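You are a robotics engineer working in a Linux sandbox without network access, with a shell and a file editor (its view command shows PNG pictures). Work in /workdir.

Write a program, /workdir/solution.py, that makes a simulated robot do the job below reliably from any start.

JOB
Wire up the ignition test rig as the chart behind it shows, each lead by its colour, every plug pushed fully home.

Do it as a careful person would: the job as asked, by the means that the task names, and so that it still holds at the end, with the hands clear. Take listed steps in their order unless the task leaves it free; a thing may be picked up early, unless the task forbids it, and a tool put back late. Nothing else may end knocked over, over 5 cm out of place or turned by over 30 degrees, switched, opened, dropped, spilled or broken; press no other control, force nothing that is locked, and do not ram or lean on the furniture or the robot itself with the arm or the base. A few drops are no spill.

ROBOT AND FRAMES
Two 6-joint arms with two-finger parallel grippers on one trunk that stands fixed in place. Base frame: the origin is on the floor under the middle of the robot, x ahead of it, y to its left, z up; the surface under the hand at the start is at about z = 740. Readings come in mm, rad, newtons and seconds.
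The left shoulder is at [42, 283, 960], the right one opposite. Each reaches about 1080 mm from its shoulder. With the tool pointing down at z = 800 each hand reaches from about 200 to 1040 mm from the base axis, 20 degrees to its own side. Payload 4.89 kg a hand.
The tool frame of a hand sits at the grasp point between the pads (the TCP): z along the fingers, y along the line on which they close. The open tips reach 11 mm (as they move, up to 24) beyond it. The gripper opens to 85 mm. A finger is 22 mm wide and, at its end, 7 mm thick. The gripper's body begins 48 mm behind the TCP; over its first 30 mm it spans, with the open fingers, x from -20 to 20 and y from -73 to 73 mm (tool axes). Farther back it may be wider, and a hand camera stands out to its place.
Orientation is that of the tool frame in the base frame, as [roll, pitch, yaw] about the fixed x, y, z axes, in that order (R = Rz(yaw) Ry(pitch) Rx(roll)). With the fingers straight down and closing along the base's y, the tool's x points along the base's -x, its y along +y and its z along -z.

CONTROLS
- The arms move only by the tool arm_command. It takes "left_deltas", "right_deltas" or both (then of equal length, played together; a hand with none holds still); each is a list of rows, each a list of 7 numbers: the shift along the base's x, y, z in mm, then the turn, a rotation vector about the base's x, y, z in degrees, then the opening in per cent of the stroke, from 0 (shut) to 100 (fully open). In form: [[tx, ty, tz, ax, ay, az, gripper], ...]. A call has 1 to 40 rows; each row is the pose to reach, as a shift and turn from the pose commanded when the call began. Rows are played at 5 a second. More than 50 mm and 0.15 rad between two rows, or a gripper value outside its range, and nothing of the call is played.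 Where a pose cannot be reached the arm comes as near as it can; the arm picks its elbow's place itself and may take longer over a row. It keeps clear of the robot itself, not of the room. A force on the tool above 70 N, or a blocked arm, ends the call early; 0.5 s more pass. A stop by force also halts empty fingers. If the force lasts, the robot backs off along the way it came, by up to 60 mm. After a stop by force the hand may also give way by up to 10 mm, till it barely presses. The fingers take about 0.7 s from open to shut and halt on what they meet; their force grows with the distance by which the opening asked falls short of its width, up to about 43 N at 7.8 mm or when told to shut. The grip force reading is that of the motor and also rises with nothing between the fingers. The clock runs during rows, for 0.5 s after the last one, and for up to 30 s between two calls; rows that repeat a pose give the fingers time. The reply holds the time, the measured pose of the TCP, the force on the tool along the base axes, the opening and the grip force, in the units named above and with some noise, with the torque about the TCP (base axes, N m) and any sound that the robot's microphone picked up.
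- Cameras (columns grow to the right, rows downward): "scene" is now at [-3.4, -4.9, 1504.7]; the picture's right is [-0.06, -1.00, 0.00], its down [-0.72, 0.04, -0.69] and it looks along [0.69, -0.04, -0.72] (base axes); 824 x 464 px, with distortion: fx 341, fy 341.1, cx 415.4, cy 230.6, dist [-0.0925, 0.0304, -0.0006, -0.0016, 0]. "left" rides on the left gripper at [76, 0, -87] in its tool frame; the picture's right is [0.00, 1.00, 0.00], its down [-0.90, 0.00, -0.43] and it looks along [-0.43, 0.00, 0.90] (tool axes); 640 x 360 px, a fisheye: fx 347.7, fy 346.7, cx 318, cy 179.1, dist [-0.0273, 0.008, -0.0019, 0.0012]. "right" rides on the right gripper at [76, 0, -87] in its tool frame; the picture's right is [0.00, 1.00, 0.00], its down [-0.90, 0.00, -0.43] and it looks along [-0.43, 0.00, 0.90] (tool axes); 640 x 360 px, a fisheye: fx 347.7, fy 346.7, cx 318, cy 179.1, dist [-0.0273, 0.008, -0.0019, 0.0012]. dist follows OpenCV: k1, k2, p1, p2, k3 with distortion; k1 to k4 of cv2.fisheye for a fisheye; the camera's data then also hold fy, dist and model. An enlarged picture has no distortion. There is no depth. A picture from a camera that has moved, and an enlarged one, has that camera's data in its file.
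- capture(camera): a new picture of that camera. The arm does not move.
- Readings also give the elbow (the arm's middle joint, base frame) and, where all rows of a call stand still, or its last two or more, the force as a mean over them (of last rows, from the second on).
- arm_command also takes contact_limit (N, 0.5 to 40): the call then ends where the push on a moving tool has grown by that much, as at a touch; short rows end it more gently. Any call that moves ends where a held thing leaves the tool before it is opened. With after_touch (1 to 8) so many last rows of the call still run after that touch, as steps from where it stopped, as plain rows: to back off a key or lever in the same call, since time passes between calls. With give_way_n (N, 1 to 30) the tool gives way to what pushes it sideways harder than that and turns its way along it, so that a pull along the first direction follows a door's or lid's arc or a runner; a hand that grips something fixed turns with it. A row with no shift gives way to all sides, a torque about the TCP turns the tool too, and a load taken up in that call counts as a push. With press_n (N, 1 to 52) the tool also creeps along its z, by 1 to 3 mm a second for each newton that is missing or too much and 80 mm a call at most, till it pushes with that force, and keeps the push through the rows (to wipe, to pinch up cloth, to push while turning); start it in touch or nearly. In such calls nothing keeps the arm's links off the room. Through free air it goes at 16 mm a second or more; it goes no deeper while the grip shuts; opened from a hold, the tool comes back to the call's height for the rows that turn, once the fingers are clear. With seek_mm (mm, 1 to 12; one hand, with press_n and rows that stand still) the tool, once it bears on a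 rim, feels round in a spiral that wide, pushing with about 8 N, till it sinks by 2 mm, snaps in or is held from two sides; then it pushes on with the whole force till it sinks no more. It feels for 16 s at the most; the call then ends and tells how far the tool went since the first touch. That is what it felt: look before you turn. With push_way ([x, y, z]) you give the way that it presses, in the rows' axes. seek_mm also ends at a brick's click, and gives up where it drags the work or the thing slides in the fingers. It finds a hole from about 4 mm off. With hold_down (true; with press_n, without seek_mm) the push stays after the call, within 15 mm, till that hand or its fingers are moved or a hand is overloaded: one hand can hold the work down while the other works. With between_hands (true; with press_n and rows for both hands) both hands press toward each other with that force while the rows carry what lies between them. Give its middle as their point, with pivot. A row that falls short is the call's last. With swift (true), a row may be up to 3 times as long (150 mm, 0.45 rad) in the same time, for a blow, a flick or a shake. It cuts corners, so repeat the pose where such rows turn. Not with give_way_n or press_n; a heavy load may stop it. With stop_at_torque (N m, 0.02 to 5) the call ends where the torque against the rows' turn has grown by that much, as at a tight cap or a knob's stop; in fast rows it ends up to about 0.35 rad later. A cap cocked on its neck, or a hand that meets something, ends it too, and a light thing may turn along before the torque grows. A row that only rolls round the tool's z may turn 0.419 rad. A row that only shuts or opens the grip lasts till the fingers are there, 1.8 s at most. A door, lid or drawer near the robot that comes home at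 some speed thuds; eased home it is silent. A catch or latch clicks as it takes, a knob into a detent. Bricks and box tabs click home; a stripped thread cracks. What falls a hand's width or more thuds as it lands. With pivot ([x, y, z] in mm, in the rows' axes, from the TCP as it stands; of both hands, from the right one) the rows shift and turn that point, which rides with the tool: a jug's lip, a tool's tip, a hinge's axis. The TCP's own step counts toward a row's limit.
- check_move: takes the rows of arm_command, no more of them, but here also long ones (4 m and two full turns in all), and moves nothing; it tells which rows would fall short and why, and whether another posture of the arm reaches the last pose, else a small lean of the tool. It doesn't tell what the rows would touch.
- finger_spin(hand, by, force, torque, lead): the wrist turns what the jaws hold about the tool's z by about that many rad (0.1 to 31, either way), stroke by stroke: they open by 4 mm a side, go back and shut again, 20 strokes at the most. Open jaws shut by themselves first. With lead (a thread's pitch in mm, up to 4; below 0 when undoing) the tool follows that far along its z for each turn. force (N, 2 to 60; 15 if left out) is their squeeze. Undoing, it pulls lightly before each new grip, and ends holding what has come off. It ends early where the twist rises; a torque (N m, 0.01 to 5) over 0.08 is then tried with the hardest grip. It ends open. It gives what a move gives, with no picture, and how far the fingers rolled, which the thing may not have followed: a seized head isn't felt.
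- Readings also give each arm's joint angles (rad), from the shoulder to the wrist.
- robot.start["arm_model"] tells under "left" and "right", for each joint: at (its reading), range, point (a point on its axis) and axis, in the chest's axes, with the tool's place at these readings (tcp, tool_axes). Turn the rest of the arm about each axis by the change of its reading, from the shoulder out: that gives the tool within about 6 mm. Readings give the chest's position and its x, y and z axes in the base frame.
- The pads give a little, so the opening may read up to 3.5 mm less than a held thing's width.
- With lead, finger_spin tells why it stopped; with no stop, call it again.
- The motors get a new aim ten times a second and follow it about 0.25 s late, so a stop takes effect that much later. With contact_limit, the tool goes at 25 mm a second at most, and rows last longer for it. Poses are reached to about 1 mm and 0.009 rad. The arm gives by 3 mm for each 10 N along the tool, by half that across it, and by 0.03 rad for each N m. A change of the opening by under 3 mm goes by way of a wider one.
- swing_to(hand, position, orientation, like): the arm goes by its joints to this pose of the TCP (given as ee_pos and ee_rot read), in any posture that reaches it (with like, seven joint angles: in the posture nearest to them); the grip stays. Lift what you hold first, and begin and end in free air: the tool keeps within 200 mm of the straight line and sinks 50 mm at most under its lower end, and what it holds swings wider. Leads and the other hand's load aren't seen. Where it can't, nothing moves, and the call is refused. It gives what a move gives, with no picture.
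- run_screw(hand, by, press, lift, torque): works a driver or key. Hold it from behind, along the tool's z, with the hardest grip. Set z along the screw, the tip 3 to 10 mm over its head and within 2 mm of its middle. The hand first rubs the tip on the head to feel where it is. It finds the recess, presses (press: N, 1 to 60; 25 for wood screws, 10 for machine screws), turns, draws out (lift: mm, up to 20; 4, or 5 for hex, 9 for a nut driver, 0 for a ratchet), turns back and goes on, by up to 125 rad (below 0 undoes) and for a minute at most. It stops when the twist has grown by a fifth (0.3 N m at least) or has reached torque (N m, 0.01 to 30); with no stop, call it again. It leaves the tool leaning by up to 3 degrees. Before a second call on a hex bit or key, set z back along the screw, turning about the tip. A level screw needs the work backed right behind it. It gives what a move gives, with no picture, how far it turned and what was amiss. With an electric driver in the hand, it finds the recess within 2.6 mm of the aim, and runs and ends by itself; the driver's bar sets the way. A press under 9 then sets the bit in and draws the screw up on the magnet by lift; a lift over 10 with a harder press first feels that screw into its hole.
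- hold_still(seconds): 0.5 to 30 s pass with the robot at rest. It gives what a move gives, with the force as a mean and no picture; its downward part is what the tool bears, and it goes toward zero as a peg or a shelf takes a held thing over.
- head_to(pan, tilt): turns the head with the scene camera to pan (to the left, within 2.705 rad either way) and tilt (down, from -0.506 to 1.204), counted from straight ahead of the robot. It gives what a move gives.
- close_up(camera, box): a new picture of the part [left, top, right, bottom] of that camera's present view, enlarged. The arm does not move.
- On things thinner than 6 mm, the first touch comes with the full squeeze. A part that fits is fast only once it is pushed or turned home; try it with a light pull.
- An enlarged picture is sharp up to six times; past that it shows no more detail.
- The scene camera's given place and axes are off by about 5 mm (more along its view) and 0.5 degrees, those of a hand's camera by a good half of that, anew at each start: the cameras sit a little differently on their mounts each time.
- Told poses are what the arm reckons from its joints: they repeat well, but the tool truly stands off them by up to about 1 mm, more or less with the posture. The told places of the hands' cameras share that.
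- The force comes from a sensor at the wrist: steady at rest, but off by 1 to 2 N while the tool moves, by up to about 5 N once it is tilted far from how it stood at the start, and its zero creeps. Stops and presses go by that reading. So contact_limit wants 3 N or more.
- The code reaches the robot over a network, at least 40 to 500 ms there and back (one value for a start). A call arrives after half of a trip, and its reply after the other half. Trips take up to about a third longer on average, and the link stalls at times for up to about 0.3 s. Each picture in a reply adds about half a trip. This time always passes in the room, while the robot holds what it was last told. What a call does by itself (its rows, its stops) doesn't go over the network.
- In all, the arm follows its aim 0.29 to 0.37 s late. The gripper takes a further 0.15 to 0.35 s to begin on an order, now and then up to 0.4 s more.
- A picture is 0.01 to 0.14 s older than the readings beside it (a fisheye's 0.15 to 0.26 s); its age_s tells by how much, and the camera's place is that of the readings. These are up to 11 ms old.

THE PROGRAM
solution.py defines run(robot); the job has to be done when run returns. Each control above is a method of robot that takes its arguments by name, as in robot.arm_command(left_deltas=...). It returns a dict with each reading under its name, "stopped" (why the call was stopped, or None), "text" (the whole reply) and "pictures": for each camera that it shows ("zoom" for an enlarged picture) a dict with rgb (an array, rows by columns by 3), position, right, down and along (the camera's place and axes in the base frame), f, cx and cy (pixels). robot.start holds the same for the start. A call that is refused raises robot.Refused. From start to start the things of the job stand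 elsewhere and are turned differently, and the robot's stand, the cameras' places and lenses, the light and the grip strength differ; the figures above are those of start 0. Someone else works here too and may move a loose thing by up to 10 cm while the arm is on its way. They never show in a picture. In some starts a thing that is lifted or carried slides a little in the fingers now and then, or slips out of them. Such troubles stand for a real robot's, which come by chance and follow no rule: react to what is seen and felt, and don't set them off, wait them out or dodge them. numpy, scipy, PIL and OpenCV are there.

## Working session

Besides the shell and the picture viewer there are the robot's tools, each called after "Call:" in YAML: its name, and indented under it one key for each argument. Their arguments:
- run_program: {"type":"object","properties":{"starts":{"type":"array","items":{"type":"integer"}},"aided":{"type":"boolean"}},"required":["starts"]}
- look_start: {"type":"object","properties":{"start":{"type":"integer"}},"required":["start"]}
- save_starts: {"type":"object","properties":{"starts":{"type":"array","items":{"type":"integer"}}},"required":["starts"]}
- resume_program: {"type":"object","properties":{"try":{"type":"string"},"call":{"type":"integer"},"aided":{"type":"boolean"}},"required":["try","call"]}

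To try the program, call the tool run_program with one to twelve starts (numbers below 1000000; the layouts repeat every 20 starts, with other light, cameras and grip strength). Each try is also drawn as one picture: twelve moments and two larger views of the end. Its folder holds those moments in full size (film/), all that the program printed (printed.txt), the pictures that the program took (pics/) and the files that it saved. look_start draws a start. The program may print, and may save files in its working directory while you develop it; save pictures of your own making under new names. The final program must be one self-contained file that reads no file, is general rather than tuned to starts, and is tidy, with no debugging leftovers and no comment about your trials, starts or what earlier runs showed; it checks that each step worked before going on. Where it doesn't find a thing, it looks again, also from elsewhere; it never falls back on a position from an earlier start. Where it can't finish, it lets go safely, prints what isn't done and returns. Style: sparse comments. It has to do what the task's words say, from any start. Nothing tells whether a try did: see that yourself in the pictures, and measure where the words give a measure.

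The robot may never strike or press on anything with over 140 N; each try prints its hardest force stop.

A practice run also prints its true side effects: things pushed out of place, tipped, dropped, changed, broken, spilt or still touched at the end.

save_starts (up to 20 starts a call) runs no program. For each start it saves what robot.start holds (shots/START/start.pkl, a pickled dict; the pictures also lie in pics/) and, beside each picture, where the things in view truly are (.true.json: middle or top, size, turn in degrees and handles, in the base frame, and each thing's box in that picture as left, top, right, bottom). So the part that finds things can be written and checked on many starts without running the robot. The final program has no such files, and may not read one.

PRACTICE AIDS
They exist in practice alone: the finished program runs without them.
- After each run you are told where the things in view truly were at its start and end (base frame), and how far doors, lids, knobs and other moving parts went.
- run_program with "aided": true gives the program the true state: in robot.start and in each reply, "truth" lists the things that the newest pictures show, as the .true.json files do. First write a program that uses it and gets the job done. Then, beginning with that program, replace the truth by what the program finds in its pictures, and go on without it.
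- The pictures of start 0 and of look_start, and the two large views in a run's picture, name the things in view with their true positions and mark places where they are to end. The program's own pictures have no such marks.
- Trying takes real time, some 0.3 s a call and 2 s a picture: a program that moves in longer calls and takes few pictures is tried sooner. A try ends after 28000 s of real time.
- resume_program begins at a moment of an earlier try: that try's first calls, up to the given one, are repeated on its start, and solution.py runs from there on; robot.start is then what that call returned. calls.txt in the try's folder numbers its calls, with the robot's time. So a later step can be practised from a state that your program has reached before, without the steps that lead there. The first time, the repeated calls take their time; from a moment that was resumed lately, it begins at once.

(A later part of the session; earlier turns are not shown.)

View /workdir/pics/a.png

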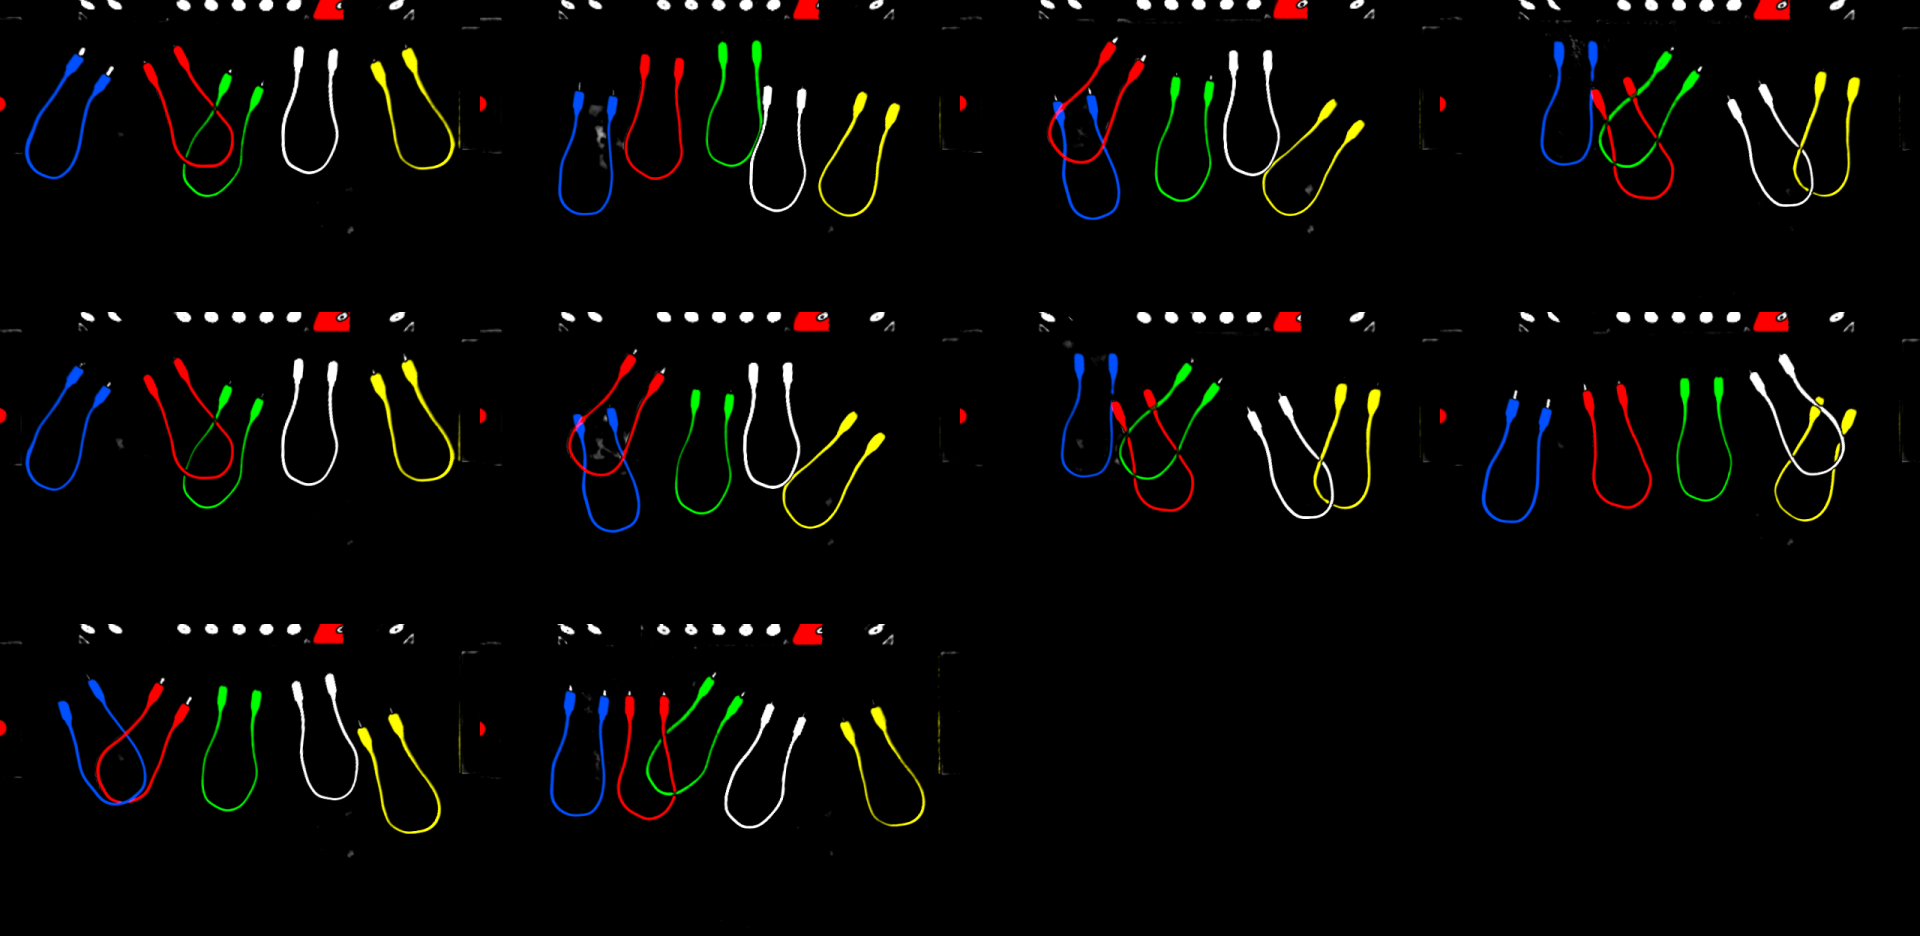

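```bash
cd /workdir && wc -l src/*.py && cat src/10_head.py src/20_rig.py src/25_chart.py
```

```text
   96 src/10_head.py
   95 src/20_rig.py
   33 src/25_chart.py
  153 src/30_plugs.py
   65 src/35_cable.py
  109 src/40_grasp.py
  148 src/50_arm.py
  508 src/60_task.py
 1207 total
"""Wires the ignition test rig as its chart shows, one banana plug at a time.

Lengths are in mm and angles in degrees, in the robot's base frame.
"""
import itertools
from collections import Counter

import cv2
import numpy as np
from scipy.ndimage import map_coordinates
from scipy.optimize import approx_fprime, least_squares
from scipy.spatial.transform import Rotation

UP = np.array([0.0, 0.0, 1.0])
BENCH_GUESS = 740.0

SOCKETS = "ABC12345SK"
SOCKET_Y = np.array([220.0, 180, 140, 80, 40, 0, -40, -80, -150, -230])
SOCKET_HEIGHT = 45.0
RING_OUTER, RING_INNER = 8.5, 2.3

PLUG_RADIUS, BODY, PIN, SLEEVE = 6.5, 28.0, 16.0, 10.0
SLEEVE_RADIUS, SLEEVE_TAPER = 3.9, 0.1
CABLE, CABLE_STEP = 380.0, 8.0
FINGER_REACH = 24.0
STROKE = 85.0


class Trouble(Exception):
    pass


def unit(v):
    return v / np.linalg.norm(v, axis=-1, keepdims=True)


def heading(yaw, pitch=0.0):
    yaw, pitch = np.radians(np.broadcast_arrays(yaw, pitch))
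    return np.stack([np.cos(yaw) * np.cos(pitch), np.sin(yaw) * np.cos(pitch), np.sin(pitch)], -1)


def yaw_of(v):
    return np.degrees(np.arctan2(v[1], v[0]))


def wrap(angle):
    return (angle + 180.0) % 360.0 - 180.0


def level_distance(a, b):
    return np.linalg.norm((a - b)[..., :2], axis=-1)


def tool_axes(yaw=0.0, lean=0.0):
    """Fingers down, camera trailing the heading `yaw`, finger tips swung forward by `lean`."""
    return Rotation.from_euler("ZY", [yaw, -lean], degrees=True).as_matrix() @ np.diag([-1.0, 1.0, -1.0])


def grid(origin, across, down, us, vs):
    return origin + us[None, :, None] * across + vs[:, None, None] * down


class View:
    """A picture with its camera's pose; `mount` corrects that pose (shift, then turn)."""

    def __init__(self, picture, mount=None):
        self.picture = picture  # DBG
        self.rgb = picture["rgb"]
        self.f = picture["f"]
        self.centre = np.array([picture["cx"], picture["cy"]])
        self.axes = np.column_stack([picture[k] for k in ("right", "down", "along")]).astype(float)
        self.position = np.array(picture["position"], float)
        if mount is not None:
            self.position = self.position + self.axes @ mount[:3]
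            self.axes = self.axes @ Rotation.from_rotvec(mount[3:], degrees=True).as_matrix()

    def project(self, points):
        local = (points - self.position) @ self.axes
        return local[..., :2] / np.maximum(local[..., 2:], 1.0) * self.f + self.centre

    def sample(self, image, points, outside=0.0):
        pixels = self.project(points).astype(np.float32)
        flat = pixels.reshape(-1, pixels.shape[-2], 2) if pixels.ndim > 2 else pixels[None]
        values = cv2.remap(image, flat, None, cv2.INTER_LINEAR, borderValue=(outside,) * 3)
        return values.reshape(pixels.shape[:-1] + image.shape[2:])

    def behind(self, point, height):
        """Where the line of sight through the point comes to this height."""
        ray = point - self.position
        return self.position + ray * (height - self.position[2]) / ray[..., 2:]

    def sees(self, points, margin=0):
        pixels = self.project(points)
        return np.all((pixels >= margin) & (pixels <= np.array(self.rgb.shape[1::-1]) - 1 - margin), -1)


class Rig:
    """Frame of the socket row: origin in socket 3, x into the sockets, y along the row."""

    def __init__(self, origin, yaw, roll=0.0):
        self.origin, self.yaw, self.roll = np.array(origin, float), yaw, roll
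        self.axes = Rotation.from_euler("ZX", [yaw, roll], degrees=True).as_matrix()
        self.inward, self.along = self.axes[:, 0], self.axes[:, 1]
        self.sockets = self.origin + SOCKET_Y[:, None] * self.along
        self.bench = self.origin[2] - SOCKET_HEIGHT

    def point(self, x, y, height):
        return self.origin + x * self.inward + y * self.along + (height - SOCKET_HEIGHT) * UP

    def local(self, points):
        return (points - self.origin) @ self.axes + SOCKET_HEIGHT * UP


def find_rings(view, rig, half_width, half_height, step, least):
    """Socket rings on the rig's face, as points on that face, best first."""
    us, vs = np.arange(-half_width, half_width, step), np.arange(-half_height, half_height, step)
    face = grid(rig.origin, rig.along, UP, us, vs)
    image = view.sample(view.rgb.min(2).astype(np.float32), face)
    half = int(10.0 / step)
    radius = step * np.hypot(*np.mgrid[-half:half + 1, -half:half + 1])
    edge = max(step, 0.6)
    ring = np.clip((RING_OUTER - radius) / edge + 0.5, 0, 1) * np.clip((radius - RING_INNER) / edge + 0.5, 0, 1)
    score = cv2.matchTemplate(image, ring.astype(np.float32), cv2.TM_CCOEFF_NORMED)
    score = np.pad(np.nan_to_num(score), half)
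    peaks = (score == cv2.dilate(score, np.ones((half, half)))) & (score > least) & view.sees(face, 2)
    found = []
    for row, col in sorted(np.argwhere(peaks), key=lambda p: -score[tuple(p)])[:30]:
        patch = image[row - half:row + half + 1, col - half:col + half + 1]
        if patch.std() < 6 or not view.sees(face[[row - half, row + half], [col - half, col + half]]).all():
            continue
        du, dv = (0.5 * (a - c) / min(a - 2 * b + c, -1e-6)
                  for a, b, c in (score[row, col - 1:col + 2], score[row - 1:row + 2, col]))
        found.append(face[row, col] + step * (du * rig.along + dv * UP))
    return np.array(found).reshape(-1, 3)


def find_rig(view, guess, half_width, half_height, needed):
    """Fits the uneven row of sockets to the rings in one picture."""
    level = view.behind(find_rings(view, guess, half_width, half_height, 0.8, 0.55), guess.origin[2])
    spots = level[:, 0] + 1j * level[:, 1]
    best, best_score = None, needed - 1
    for a, b in itertools.permutations(spots, 2):
        for i, j in itertools.combinations(range(len(SOCKETS)), 2):
            pitch = (a - b) / (SOCKET_Y[i] - SOCKET_Y[j])
            if j - i < 3 or abs(abs(pitch) - 1) > 0.08 or pitch.imag < 0.8:
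                continue
            gaps = np.abs((a + (SOCKET_Y - SOCKET_Y[i]) * pitch)[:, None] - spots)
            hit = gaps.min(1) < 3.0
            score = hit.sum() - gaps.min(1)[hit].mean() / 3.0
            if score > best_score:
                best, best_score = (SOCKET_Y[hit], spots[gaps.argmin(1)[hit]]), score
    if best is None:
        return None
    pitch, origin = np.polyfit(*best, 1)
    origin = np.array([origin.real, origin.imag, guess.origin[2]])
    return Rig(view.position + (origin - view.position) / abs(pitch), np.degrees(np.angle(pitch)) - 90)


def sight_sockets(view, rig, reach=12.0):
    """Pixels of the free sockets that the picture shows, by socket index."""
    rings = find_rings(view, rig, 260, 26, 0.3, 0.8)
    seen = {}
    for ring in rings:
        gaps = np.linalg.norm(rig.sockets - ring, axis=1)
        if gaps.min() < reach:
            seen.setdefault(int(gaps.argmin()), view.project(ring))
    return seen


def calibrate(pictures, rig):
    """Solves for the hand camera's true mount and the rig's pose together."""
    state = np.r_[np.zeros(6), rig.origin, rig.yaw, 0.0]
    for reach in (14.0, 4.0):
        sightings = [(p, sight_sockets(View(p, state[:6]), rig, reach)) for p in pictures]
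        sightings = [(p, seen) for p, seen in sightings if len(seen) >= 2]
        if len(sightings) < 4:
            return None

        def misses(x):
            sockets = Rig(x[6:9], *x[9:]).sockets
            parts = [(View(p, x[:6]).project(sockets[list(seen)]) - list(seen.values())).ravel()
                     for p, seen in sightings]
            return np.concatenate(parts + [x[:3] / 20, x[3:6] / 2, x[10:]])

        fit = least_squares(misses, state, loss="soft_l1", f_scale=0.5, x_scale="jac")
        state = fit.x
        rig = Rig(state[6:9], *state[9:])
    print('calib', len(sightings), sum(len(s) for _, s in sightings), state.round(2).tolist(), np.abs(fit.fun).mean().round(2))  # DBG
    return (state[:6], rig) if np.median(np.abs(fit.fun)) < 1.0 else None


CHART_BOXES = [(241, 116, (90, 120, 140)), (101, -102, (50, 50, 55)),
               (-117, -182, (180, 60, 55)), (-197, -262, (135, 135, 140))]
INK_CHROMA = {"red": (1.2, 0.0), "green": (-0.9, -0.6), "blue": (-0.55, 0.65), "yellow": (0.2, -1.4), "white": (0, 0)}


def read_chart(view, rig):
    """The colour of the line that leaves each terminal on the chart, or None if it is unclear."""
    sheet = grid(rig.point(130, 0, 330), -rig.along, -unit(UP + 0.2 * rig.inward),
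                 np.arange(-340.0, 340), np.arange(-130.0, 130))
    image = view.sample(view.rgb, sheet, 128)
    matches = []
    for scale in np.arange(0.64, 0.8, 0.01):
        header = np.full((int(93 * scale), int(540 * scale), 3), 225, np.uint8)
        for left, right, colour in CHART_BOXES:
            header[int(8 * scale):int(85 * scale), int((260 - left) * scale):int((260 - right) * scale)] = colour
        _, score, _, corner = cv2.minMaxLoc(cv2.matchTemplate(image, header, cv2.TM_CCOEFF_NORMED))
        matches.append((score, scale, corner))
    score, scale, (left, top) = max(matches)
    row = top + int(85 * scale)
    strip = chroma(image)[row + 4:row + 9]
    if score < 0.45 or len(strip) < 5:
        return None
    strip = strip.mean(0) - np.median(strip[:, left:left + int(540 * scale)], (0, 1))
    inks = np.linalg.norm(strip[:, None] - np.array(list(INK_CHROMA.values())), axis=2).argmin(1)
    wiring = []
    for y in SOCKET_Y:
        column = left + int((260 - y) * scale)
        counts = np.bincount(inks[max(column - 9, 0):column + 10], minlength=5)[:4]
        wiring.append(list(INK_CHROMA)[counts.argmax()] if counts.max() >= 2 else "white")
    print('chart', round(score, 2), round(scale, 2), wiring)  # DBG
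    return wiring if all(wiring.count(colour) == 2 for colour in INK_CHROMA) else None
```

```bash
cd /workdir && cat src/30_plugs.py src/35_cable.py
```

```text
def ramp(values, low, high):
    return np.clip((values - low) / (high - low), 0, 1)


def chroma(rgb):
    """Log ratios of red and of blue to green."""
    log = np.log(cv2.GaussianBlur(rgb.astype(np.float32), (0, 0), 0.8) + 5)
    return log[..., [0, 2]] - log[..., 1:2]


def bench_tint(view, rig):
    """Chroma of the bench top, which the leads' colours are judged against."""
    points = grid(rig.point(0, 0, 0), rig.along, rig.inward, np.arange(-300, 300, 5.0), np.arange(-350, -60, 5.0))
    return np.median(view.sample(chroma(view.rgb), points)[view.sees(points)], 0)


def lead_masks(view, tint, distance):
    """For each colour, how much each pixel looks like that lead (0 to 1)."""
    a, b = np.moveaxis(chroma(view.rgb) - tint, -1, 0)
    smooth = cv2.GaussianBlur(view.rgb, (0, 0), 0.8)
    lit = ramp(smooth.max(2).astype(np.float32), 18, 32)
    masks = {"red": ramp(a, 0.5, 0.8),
             "green": ramp(-a, 0.22, 0.48) * ramp(-b, 0.05, 0.2),
             "blue": ramp(b, 0.32, 0.6),
             "yellow": ramp(-b, 0.3, 0.6) * ramp(a, -0.22, -0.08) * ramp(a, 0.75, 0.6)}
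    per_mm = view.f / distance
    around = cv2.medianBlur(smooth[..., 0], min(2 * int(22 * per_mm) + 1, 251))
    contrast = np.log((smooth[..., 0] + 5.0) / (around + 5.0))
    coloured = cv2.dilate(np.max(list(masks.values()), 0), np.ones((3, 3)))
    masks["white"] = (ramp(contrast, 0.1, 0.3) * ramp(a, 0.03, 0.1) * ramp(a, 0.4, 0.3)
                      * ramp(b, -0.12, -0.02) * ramp(b, 0.35, 0.25) * (1 - coloured))
    return {colour: (mask * lit).astype(np.float32) for colour, mask in masks.items()}


def others(masks, colour):
    return np.max([mask for name, mask in masks.items() if name != colour], 0)


class Plug:
    """`front` is where the pin leaves the body; `axis` points along the pin."""

    def __init__(self, colour, front, axis, score=0.0):
        self.colour, self.front, self.axis, self.score = colour, front, axis, score
        self.yaw = yaw_of(axis)
        self.pitch = np.degrees(np.arcsin(axis[2]))
        self.middle = self.at(-BODY / 2)

    def at(self, along):
        return self.front + along * self.axis


def plug_template():
    """Places about the body's middle (along + i * across), and the weight of lead colour at each."""
    parts = [(np.arange(-12, 13, 3), (-4.7, -3.7, 0, 3.7, 4.7), 1.0),
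             (np.arange(-12, 13, 3), (-10.5, 10.5), -0.7),
             ((-19, -22, -25, -28, -31), (-1, 1), 0.4),
             ((-23, -27, -31), (-7, 7), -0.3),
             ((21, 24, 27, 30), (-4, -1.5, 1.5, 4), -0.5)]
    places = [complex(s, t) for along, across, _ in parts for s in along for t in across]
    weights = [w / len(along) / len(across) for along, across, w in parts for _ in along for _ in across]
    return np.array(places), np.array(weights) / 1.4


def find_plugs(view, rig, colour, middle, radius):
    """Plugs of one colour that lie on the bench within `radius` of `middle`, best first."""
    x, y, _ = rig.local(middle)
    xs = np.arange(x - radius - 40, min(x + radius + 40, 20))
    ys = np.arange(y - radius - 40, y + radius + 40)
    plane = grid(rig.point(0, 0, PLUG_RADIUS), rig.inward, rig.along, xs, ys)
    own = view.sample(view.masks[colour], plane)
    hidden = view.sample(others(view.masks, colour), plane)
    solid = cv2.GaussianBlur(own, (0, 0), 4.0)
    solid[:, xs > -20] = 0
    peaks = np.argwhere((solid == cv2.dilate(solid, np.ones((7, 7)))) & (solid > 0.42))
    places, weights = plug_template()
    yaws = np.arange(0, 360, 6.0)
    shifts = (np.arange(-12, 13, 1.5)[:, None] + 1j * np.array([-3, -1.5, 0, 1.5, 3])).ravel()
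    turns = np.exp(1j * np.radians(yaws))[:, None, None]
    found = []
    for row, col in sorted(peaks, key=lambda p: -solid[tuple(p)])[:25]:
        spots = complex(col, row) + turns * (shifts[:, None] + places)
        maps = np.stack([spots.real, spots.imag], -1).reshape(-1, len(places), 2).astype(np.float32)
        lead, covered = (cv2.remap(image, maps, None, cv2.INTER_LINEAR) for image in (own, hidden))
        scores = lead @ weights + 0.6 * np.minimum(covered, 1 - lead) @ np.maximum(weights, 0)
        i, j = divmod(int(scores.argmax()), len(shifts))
        spot = complex(col, row) + turns[i, 0, 0] * shifts[j]
        axis = heading(rig.yaw + yaws[i])
        centre = rig.point(xs[0] + spot.real, ys[0] + spot.imag, PLUG_RADIUS)
        if scores.max() > 0.72 and np.linalg.norm((centre - middle)[:2]) < radius:
            found.append(Plug(colour, centre + axis * BODY / 2, axis, scores.max()))
    return distinct(found)


def distinct(plugs):
    kept = []
    for plug in sorted(plugs, key=lambda p: -p.score):
        if all(gap_between(plug, other) > 11 for other in kept):
            kept.append(plug)
    return kept


def gap_between(one, other):
    steps = np.linspace(-BODY, 0, 8)[:, None]
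    return np.linalg.norm((one.at(steps)[:, None] - other.at(steps))[..., :2], axis=-1).min()


def outline(plug, eye):
    """Points on the plug's outline as seen from `eye`."""
    sight = unit(plug.middle - eye)
    side = unit(np.cross(plug.axis, sight))
    top = np.cross(plug.axis, side)
    top = -top if top @ sight > 0 else top
    ahead = top if plug.axis @ sight > 0 else -top
    sides = [(s, PLUG_RADIUS) for s in np.linspace(-25.5, -2.5, 9)]
    sides += [(s, SLEEVE_RADIUS + (s + BODY) * SLEEVE_TAPER) for s in (-35.0, -36.5)]
    points = [plug.at(s) + sign * radius * side for s, radius in sides for sign in (-1, 1)]
    rim = PLUG_RADIUS - 0.25
    points += [plug.at(-0.25) + rim * (np.cos(t) * ahead + np.sin(t) * side) for t in np.linspace(-0.9, 0.9, 8)]
    points += [plug.at(0.25 - BODY) - rim * (np.cos(t) * ahead + np.sin(t) * side) for t in (-1.1, -0.9, 0.9, 1.1)]
    return np.array(points)


def fit_plug(views, start, freedom):
    """Fits the plug's outline to its colour; `freedom` bounds (along, across, up, yaw, pitch) softly."""
    side = unit(np.cross(UP, start.axis))

    def posed(x):
        axis = heading(start.yaw + x[3], start.pitch + x[4])
        return Plug(start.colour, start.middle + x[0] * start.axis + x[1] * side + x[2] * UP + axis * BODY / 2, axis)

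    def sampled(images, x):
        plug = posed(x)
        pixels = [view.project(outline(plug, view.position)) for view in views]
        return np.concatenate([map_coordinates(image, p.T[::-1], order=1) for image, p in zip(images, pixels)])

    state = np.zeros(5)
    for blur in (2.2, 1.0, 0.5):
        sigmas = [blur * view.f / np.linalg.norm(start.middle - view.position) for view in views]
        own = [cv2.GaussianBlur(v.masks[start.colour], (0, 0), s) for v, s in zip(views, sigmas)]
        foreign = [cv2.GaussianBlur(others(v.masks, start.colour), (0, 0), s) for v, s in zip(views, sigmas)]
        weight = ramp(sampled(foreign, state), 0.3, 0.1)
        level = 0.5 - 0.02 * blur

        def misses(x):
            return np.r_[weight * (sampled(own, x) - level) / 0.2, x / freedom]

        state = least_squares(misses, state, jac=lambda x: approx_fprime(x, misses, 0.03), loss="soft_l1",
                              x_scale=[1, 1, 1, 4, 4], max_nfev=25).x
    plug = posed(state)
    plug.score = np.sum(weight * (np.abs(sampled(own, state) - 0.5) < 0.35)) / max(weight.sum(), 0.5 * len(weight))
    return plug


def body_share(view, image, plug):
    return view.sample(image, grid(plug.front, np.cross(UP, plug.axis), plug.axis,
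                                   np.arange(-4.0, 5), np.arange(-BODY, -PIN - 1))).mean()


def stand_out(view, plug):
    """How far a plug stands out of its socket, from its rear shoulder to the socket's ring."""
    log = np.log(cv2.GaussianBlur(view.rgb.astype(np.float32), (0, 0), 0.8) + 10)

    def fall(image, points, shifts, reach):
        before, after = (view.sample(image, points + (shifts[:, None, None] + s) * plug.axis) for s in (-reach, reach))
        return (before - after).mean(1)

    def peak(shifts, strength):
        return np.average(shifts, weights=np.maximum(strength - 0.7 * strength.max(), 1e-9))

    shifts, shoulder = np.arange(-PIN, 2.5, 0.1), outline(plug, view.position)[-4:]
    own = -fall(view.masks[plug.colour], shoulder, shifts, 2.0)
    rear = peak(shifts, np.maximum(own, 0) * np.linalg.norm(fall(log, shoulder, shifts, 0.5), axis=1))
    shifts, turns = np.arange(-2.0, 2.1, 0.1), np.linspace(-1, 1, 11)[:, None]
    rim = plug.front + RING_OUTER * (np.cos(turns) * UP + np.sin(turns) * np.cross(UP, plug.axis))
    return peak(shifts, fall(log.min(2), rim, shifts, 0.5)) - rear


def crowding(view, colour, point, axis):
    """How much other cable (0 to 1) shows where the fingers would stand round this point."""
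    across = np.arange(-22.0, 23)
    patch = grid(point, np.cross(UP, axis), axis, across, np.arange(-15.0, 16))
    own = view.sample(view.masks[colour], patch) * (np.abs(across) > 11)
    return ramp((view.sample(others(view.masks, colour), patch) + own).mean(), 0, 0.08)


def trace_cable(view, rig, plug):
    """The run of the cable behind a plug as it shows against the bench, by a beam search."""
    evidence = np.maximum(view.masks[plug.colour], 0.4 * others(view.masks, plug.colour))
    evidence = cv2.GaussianBlur(evidence, (0, 0), 1.2)
    front, tail = (view.behind(plug.at(-s), rig.bench + 3) for s in (0, BODY + SLEEVE))
    paths, yaws, scores = tail[None, None], np.array([yaw_of(tail - front)]), np.zeros(1)
    turns = np.array([-34.0, -22, -12, -5, 0, 5, 12, 22, 34])
    for _ in range(int(CABLE / CABLE_STEP)):
        yaws = yaws[:, None] + turns
        steps = CABLE_STEP * heading(yaws)
        ends = paths[:, -1:] + steps
        scores = scores[:, None] + view.sample(evidence, ends) + view.sample(evidence, ends - steps / 2) - (turns / 45) ** 2
        order = np.argsort(-scores.ravel())
        cells = np.round(np.dstack([ends[..., :2] / 1.5, yaws / 8])).reshape(-1, 3)[order]
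        keep = order[np.sort(np.unique(cells, axis=0, return_index=True)[1])[:250]]
        paths = np.concatenate([paths[keep // len(turns)], ends.reshape(-1, 1, 3)[keep]], 1)
        yaws, scores = yaws.ravel()[keep], scores.ravel()[keep]
    return paths[0]


def bend_of(path):
    """The cable's whole turn, above 0 to the left."""
    steps = np.diff(path[:-2], axis=0)
    return wrap(np.diff(yaw_of(steps.T))).sum()


def leads_over(view, colour, path):
    """The colours of the leads that cross this cable on top."""
    points = np.linspace(path[:-1], path[1:], 8, endpoint=False)
    hidden = view.sample(view.masks[colour], points) < 0.3
    return {name for name, mask in view.masks.items() if np.sum(hidden & (view.sample(mask, points) > 0.6)) >= 2}
```

```bash
cd /workdir && cat src/40_grasp.py src/50_arm.py
```

```text
GRIP_BEHIND = 17.5
TIP_CLEARANCE = 1.1
PAD_HALF, PAD_THICK = 11.0, 7.0
OPENING = 24.0
CELL = 1.5


def cells_from(mask):
    """Each cell's distance from the mask, specks left out."""
    _, parts, stats, _ = cv2.connectedComponentsWithStats(np.uint8(mask))
    solid = mask & (stats[parts, cv2.CC_STAT_AREA] >= 8)
    return cv2.distanceTransform(np.uint8(~solid), cv2.DIST_L2, 5).clip(0, 50)


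class Clutter:
    """Distance maps, seen from above in a plug's own frame, to the leads that lie or hang around it."""

    def __init__(self, views, plug, bench):
        self.along, self.across = np.arange(-96, 66, CELL), np.arange(-45, 45, CELL)
        forward, side = heading(plug.yaw), heading(plug.yaw + 90)
        base = np.r_[plug.at(-GRIP_BEHIND)[:2], bench]
        heights = np.arange(2.0, 56, 2)
        cells = grid(base, side, forward, self.across, self.along) + heights[:, None, None, None] * UP
        labels = {c: np.array([v.sample(v.masks[c], cells) > 0.4 for v in views]) for c in INK_CHROMA}
        unseen = np.array([v.sample(v.blind, cells, 1.0) > 0.5 for v in views])
        covered = np.all(np.any(list(labels.values()), 0) | unseen, 0)
        solid = {c: (covered & (seen.sum(0) >= 2)).any(0) for c, seen in labels.items()}
        own = solid.pop(plug.colour)
        own[np.ix_((self.along > -24) & (self.along < 40), np.abs(self.across) < 10.5)] = False
        foreign = np.any(list(solid.values()), 0)
        foreign[np.ix_((self.along > 16) & (self.along < 36), np.abs(self.across) < 3.5)] = False
        self.own, self.foreign = CELL * cells_from(own), CELL * cells_from(foreign)

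    def room(self, distances, places):
        where = [(places.real - self.along[0]) / CELL, (places.imag - self.across[0]) / CELL]
        return map_coordinates(distances, where, order=1, mode="nearest")


def rectangle(along, across):
    steps = [np.linspace(low, high, int((high - low) / CELL) + 2) for low, high in (along, across)]
    return (steps[0][:, None] + 1j * steps[1]).ravel()


def grip_pose(plug, bench, lean):
    """TCP place that puts the pads' tips round the plug's body, just clear of the bench."""
    point = plug.at(-GRIP_BEHIND)
    lowest = max(bench, min(point[2] - PLUG_RADIUS - 1.0, bench + 40))
    tips = lowest + TIP_CLEARANCE + PAD_HALF * abs(np.sin(np.radians(lean)))
    fingers = tool_axes(plug.yaw, lean)[:, 2]
    return point + fingers * ((tips - point[2]) / fingers[2] - FINGER_REACH)


def hits_rig(rig, filled, position, yaw, lean, opening):
    """Whether the hand, lowered to this pose, would meet the rig or a plug that is in it."""
    axes, half = tool_axes(yaw, lean), opening / 2
    sections = [(11, half + 7, 24), (11, half + 14, 8), (20, half + 22, -25), (20, 45, -48), (14, 66, -45),
                (42, 20, -78), (20, 66, -78), (100, 25, -70)]
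    hull = np.array([(i * x, j * y, z) for x, y, z in sections for i in (-1, 1) for j in (-1, 1)])
    hull = hull[hull[:, 0] > -50]
    x, y, height = rig.local(position + hull @ axes.T).T
    if np.any((np.abs(y) < 275) & (((x > -14) & (height < 14)) | ((x > -3) & (height < 94)) | ((x > 0) & (height < 140)))):
        return True
    stubs = np.array([rig.sockets[i] - d * rig.inward for i in filled for d in (8, 18, 28, 34)]).reshape(-1, 3)
    inside = np.abs((stubs - position) @ axes)
    return bool(np.any((inside[:, 0] < PAD_HALF + 6) & (inside[:, 1] < half + 25)))


class Grasp:
    """The fingers come down `start` mm along the plug from where they shut, and leave at `leave`."""

    def __init__(self, plug, cost=0.0, start=0, shift=0, turn=0, opening=OPENING, lean=6):
        self.plug, self.cost = plug, cost
        self.start, self.shift, self.turn, self.opening, self.lean = start, shift, turn, opening, lean
        self.leave = start
        self.yaw = plug.yaw + turn

    def place(self, bench, along=0.0):
        plug = self.plug
        return grip_pose(plug, bench, self.lean) + along * heading(plug.yaw) + self.shift * heading(plug.yaw + 90)


def plan_grasp(plug, clutter, rig, filled, noise):
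    """The way onto the plug that keeps the fingers clearest of the other leads."""
    options = []
    shapes = [(OPENING, 0, 0), (19, 0, 0), (22, 2, 0), (22, -2, 0), (23, 0, 12), (23, 0, -12)]
    for (opening, shift, turn), start in itertools.product(shapes, range(-64, 50, 4)):
        if start and turn:
            continue
        half, spin = opening / 2, np.exp(1j * np.radians(turn))
        ends = (-PAD_HALF - 1, PAD_HALF)
        span = complex(start, shift) + spin * rectangle(ends, (-half - PAD_THICK, half + PAD_THICK))
        pad = rectangle(ends, (half, half + PAD_THICK))
        pads = complex(start, shift) + spin * np.r_[pad, pad.conj()]
        rooms = np.r_[clutter.room(clutter.foreign, span), clutter.room(clutter.own, pads) + 0.5]
        cost = 3 * ramp(rooms.min(), 4.0, 0.0) + 12 * np.mean(rooms < 1) + noise * np.random.rand()
        cost += 0.4 * bool(start) + 0.012 * abs(start) + 0.2 * (start < 0) + 0.03 * abs(turn) + 0.03 * (OPENING - opening)
        options.append((cost, start, shift, turn, opening))
    options = [(option[0] + extra, *option[1:], lean) for option in options for lean, extra in ((6, 0), (16, 0.8))]
    for option in sorted(options):
        grasp = Grasp(plug, *option)
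        if not any(hits_rig(rig, filled, grasp.place(rig.bench, s), grasp.yaw, grasp.lean, grasp.opening)
                   for s in (0, grasp.start)):
            nose = grasp.start + rectangle((PAD_HALF, GRIP_BEHIND + PIN), (-7, 7))
            if clutter.room(clutter.foreign, nose).min() < 1:
                grasp.leave = min(grasp.start, 0) - 28
            return grasp
    return None


LOOK_HEIGHT = 100.0


def pixel_box(picture, points):
    """The box of a camera's raw frame that holds these points."""
    view = View(picture)
    local = (np.array(points) - view.position) @ view.axes
    matrix = np.array([[view.f, 0, view.centre[0]], [0, picture.get("fy", view.f), view.centre[1]], [0, 0, 1]])
    dist = np.array(picture.get("dist", np.zeros(5)), float)
    if picture.get("model") == "fisheye":
        pixels = cv2.fisheye.projectPoints(local[None], np.zeros(3), np.zeros(3), matrix, dist)[0][0]
    else:
        pixels = cv2.projectPoints(local, np.zeros(3), np.zeros(3), matrix, dist)[0][:, 0]
    size = np.array(view.rgb.shape[1::-1])
    low = np.clip(pixels.min(0), 0, size - 40)
    high = np.clip(pixels.max(0), low + 40, size)
    return [int(v) for v in (*low, *high)]


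class Arm:
    """One arm with its camera. A pose is (TCP place, yaw, lean), as in tool_axes."""

    def __init__(self, robot, side):
        self.robot, self.side = robot, side
        self.sign = 1 if side == "left" else -1
        self.shoulder = np.array(robot.start["arm_model"][side]["point"][0]) + robot.start["chest position"]
        self.mount, self.rig, self.tint = np.zeros(6), None, None
        self.yaw, self.parked = 0.0, False
        self.read(robot.start)
        self.take_aim()
        self.opening = min(self.width, STROKE)
        self.lens = robot.start["pictures"][side]
        camera = View(self.lens)
        self.lens_axes = self.axes.T @ camera.axes
        self.lens_offset = self.axes.T @ (camera.position - self.position)

    def read(self, reply):
        self.position = np.array(reply[f"{self.side}_ee_pos"], float)
        self.axes = Rotation.from_euler("xyz", reply[f"{self.side}_ee_rot"]).as_matrix()
        self.width = reply[f"{self.side}_grip_width"]
        self.force = np.array(reply.get(f"{self.side}_mean force", reply[f"{self.side}_wrist_force"]), float)  # DBG

    def take_aim(self):
        """Takes the measured pose as the commanded one."""
        self.aim, self.aim_axes = self.position, self.axes
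        self.yaw += wrap(yaw_of(self.axes[:, 1]) - 90 - self.yaw)
        self.lean = np.degrees(np.arcsin(-self.axes[2, 0]))

    def stretch(self, position):
        return np.linalg.norm((position - self.shoulder)[:2])

    def within_reach(self, position, yaw, lean):
        wrist = position - 242 * tool_axes(yaw, lean)[:, 2] - self.shoulder
        limit = np.hypot(np.sqrt(805 ** 2 - wrist[2] ** 2) + 100, 127)
        return position - np.r_[unit(wrist[:2]), 0] * max(np.linalg.norm(wrist[:2]) - limit, 0)

    def wrist_yaw(self, position, yaw):
        """This heading, counted the way round that the last joint allows."""
        middle = yaw_of(position - self.shoulder) + self.sign * np.degrees(np.arcsin(127 / self.stretch(position)))
        return middle + np.clip(wrap(yaw - middle), -172, 172)

    def rows(self, poses, opening, step):
        rows, start = [], np.r_[self.aim, self.yaw, self.lean]
        for position, yaw, lean in poses:
            end = np.r_[position, yaw, lean]
            count = max(1, np.linalg.norm((end - start)[:3]) / step, np.linalg.norm((end - start)[3:]) / 7.5)
            for pose in np.linspace(start, end, int(np.ceil(count)) + 1)[1:]:
                turn = Rotation.from_matrix(tool_axes(*pose[3:]) @ self.aim_axes.T).as_rotvec(degrees=True)
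                rows.append([*map(float, pose[:3] - self.aim), *map(float, turn), float(100 * opening / STROKE)])
            start = end
        return rows

    def follow(self, poses, opening=None, step=45.0, rest=0, **options):
        """Goes through the poses. After a stop or a rest, the next move counts from the measured pose."""
        opening = self.opening if opening is None else opening
        rows = self.rows(poses, opening, step)
        if len(rows) + rest > 40:
            position, yaw, lean = poses[0]
            first = poses[:1] if len(poses) > 1 else [((self.aim + position) / 2, (self.yaw + yaw) / 2, lean)]
            reply = self.follow(first, opening, step, **options)
            return reply if reply["stopped"] else self.follow(poses[1:] or poses, opening, step, rest, **options)
        reply = self.robot.arm_command(**{f"{self.side}_deltas": rows + rows[-1:] * rest}, **options)
        self.read(reply)
        self.parked, self.opening = False, opening
        self.aim, self.yaw, self.lean = poses[-1]
        self.aim_axes = tool_axes(self.yaw, self.lean)
        if reply["stopped"] and options.get('contact_limit') != 19: print('   stop:', reply["stopped"][:24], reply["stopped"][30:75], self.rig and self.rig.local(self.position).round(1), self.force)  # DBG
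        if not reply["stopped"] and np.linalg.norm(self.aim - self.position) > 2.5: print('   off aim', (self.aim - self.position).round(1), self.force)  # DBG
        if reply["stopped"] or rest:
            self.take_aim()
        return reply

    def move(self, position=None, yaw=None, lean=None, **options):
        pose = (self.aim if position is None else position, self.yaw if yaw is None else yaw,
                self.lean if lean is None else lean)
        return self.follow([pose], **options)

    def seek(self, way):
        """Presses the held pin along `way` and feels round for the hole."""
        reply = self.robot.arm_command(**{f"{self.side}_deltas": [[0.0] * 7] * 3},
                                       press_n=13, seek_mm=5, push_way=[float(v) for v in way])
        self.read(reply)
        self.take_aim()
        print('   seek', reply['text'][:400].replace('\n', ' '), self.rig.local(self.position).round(1))  # DBG

    def go_look(self, position, yaw, lean=0.0):
        self.move(self.within_reach(position, yaw, lean), yaw, lean, opening=STROKE, rest=1)

    def rise(self, height, **options):
        self.move(np.r_[self.aim[:2], max(self.aim[2], self.rig.bench + height)], **options)

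    def let_go(self, opening=OPENING):
        self.move(opening=opening, rest=1)
        self.rise(LOOK_HEIGHT, step=20)

    def park(self):
        if not self.parked:
            self.move(np.array([480.0, 440.0 * self.sign, BENCH_GUESS + 310]), 0.0, 0.0)
            self.parked = True

    def picture(self, points):
        """An enlarged picture of the hand camera that takes in these points."""
        axes = self.axes @ self.lens_axes
        now = dict(self.lens, position=self.position + self.axes @ self.lens_offset,
                   right=axes[:, 0], down=axes[:, 1], along=axes[:, 2])
        return self.robot.close_up(camera=self.side, box=pixel_box(now, points))["pictures"]["zoom"]

    def look(self, points):
        """The picture with its lead colours marked, and with the fingers blanked out."""
        view = View(self.picture(points), self.mount)
        if self.tint is None:
            self.tint = bench_tint(view, self.rig)
        view.blind = np.zeros(view.rgb.shape[:2], np.float32)
        tip = FINGER_REACH + 1.0 - 12.0 * (self.width / STROKE) ** 3
        for side in (-1, 1):
            pad = np.array([(x, side * (self.width / 2 + y), z) for x in (-12, 12.5) for y in (1.0, 10) for z in (-45, tip)])
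            pixels = view.project(self.position + pad @ self.axes.T).clip(-5000, 5000)
            cv2.fillConvexPoly(view.blind, cv2.convexHull(pixels.astype(np.int32)), 1.0)
        distance = np.linalg.norm(np.mean(points, 0) - view.position)
        view.masks = {c: mask * (1 - view.blind) for c, mask in lead_masks(view, self.tint, distance).items()}
        self.dump(view)  # DBG
        return view

    def dump(self, view):  # DBG
        DUMP.append(dict(mount=self.mount, tint=self.tint, p=self.position, R=self.axes, w=self.width, side=self.side, cam={k: v for k, v in view.picture.items() if k != 'rgb'}, rig=(self.rig.origin, self.rig.yaw, self.rig.roll)))  # DBG


DUMP = []  # DBG
```

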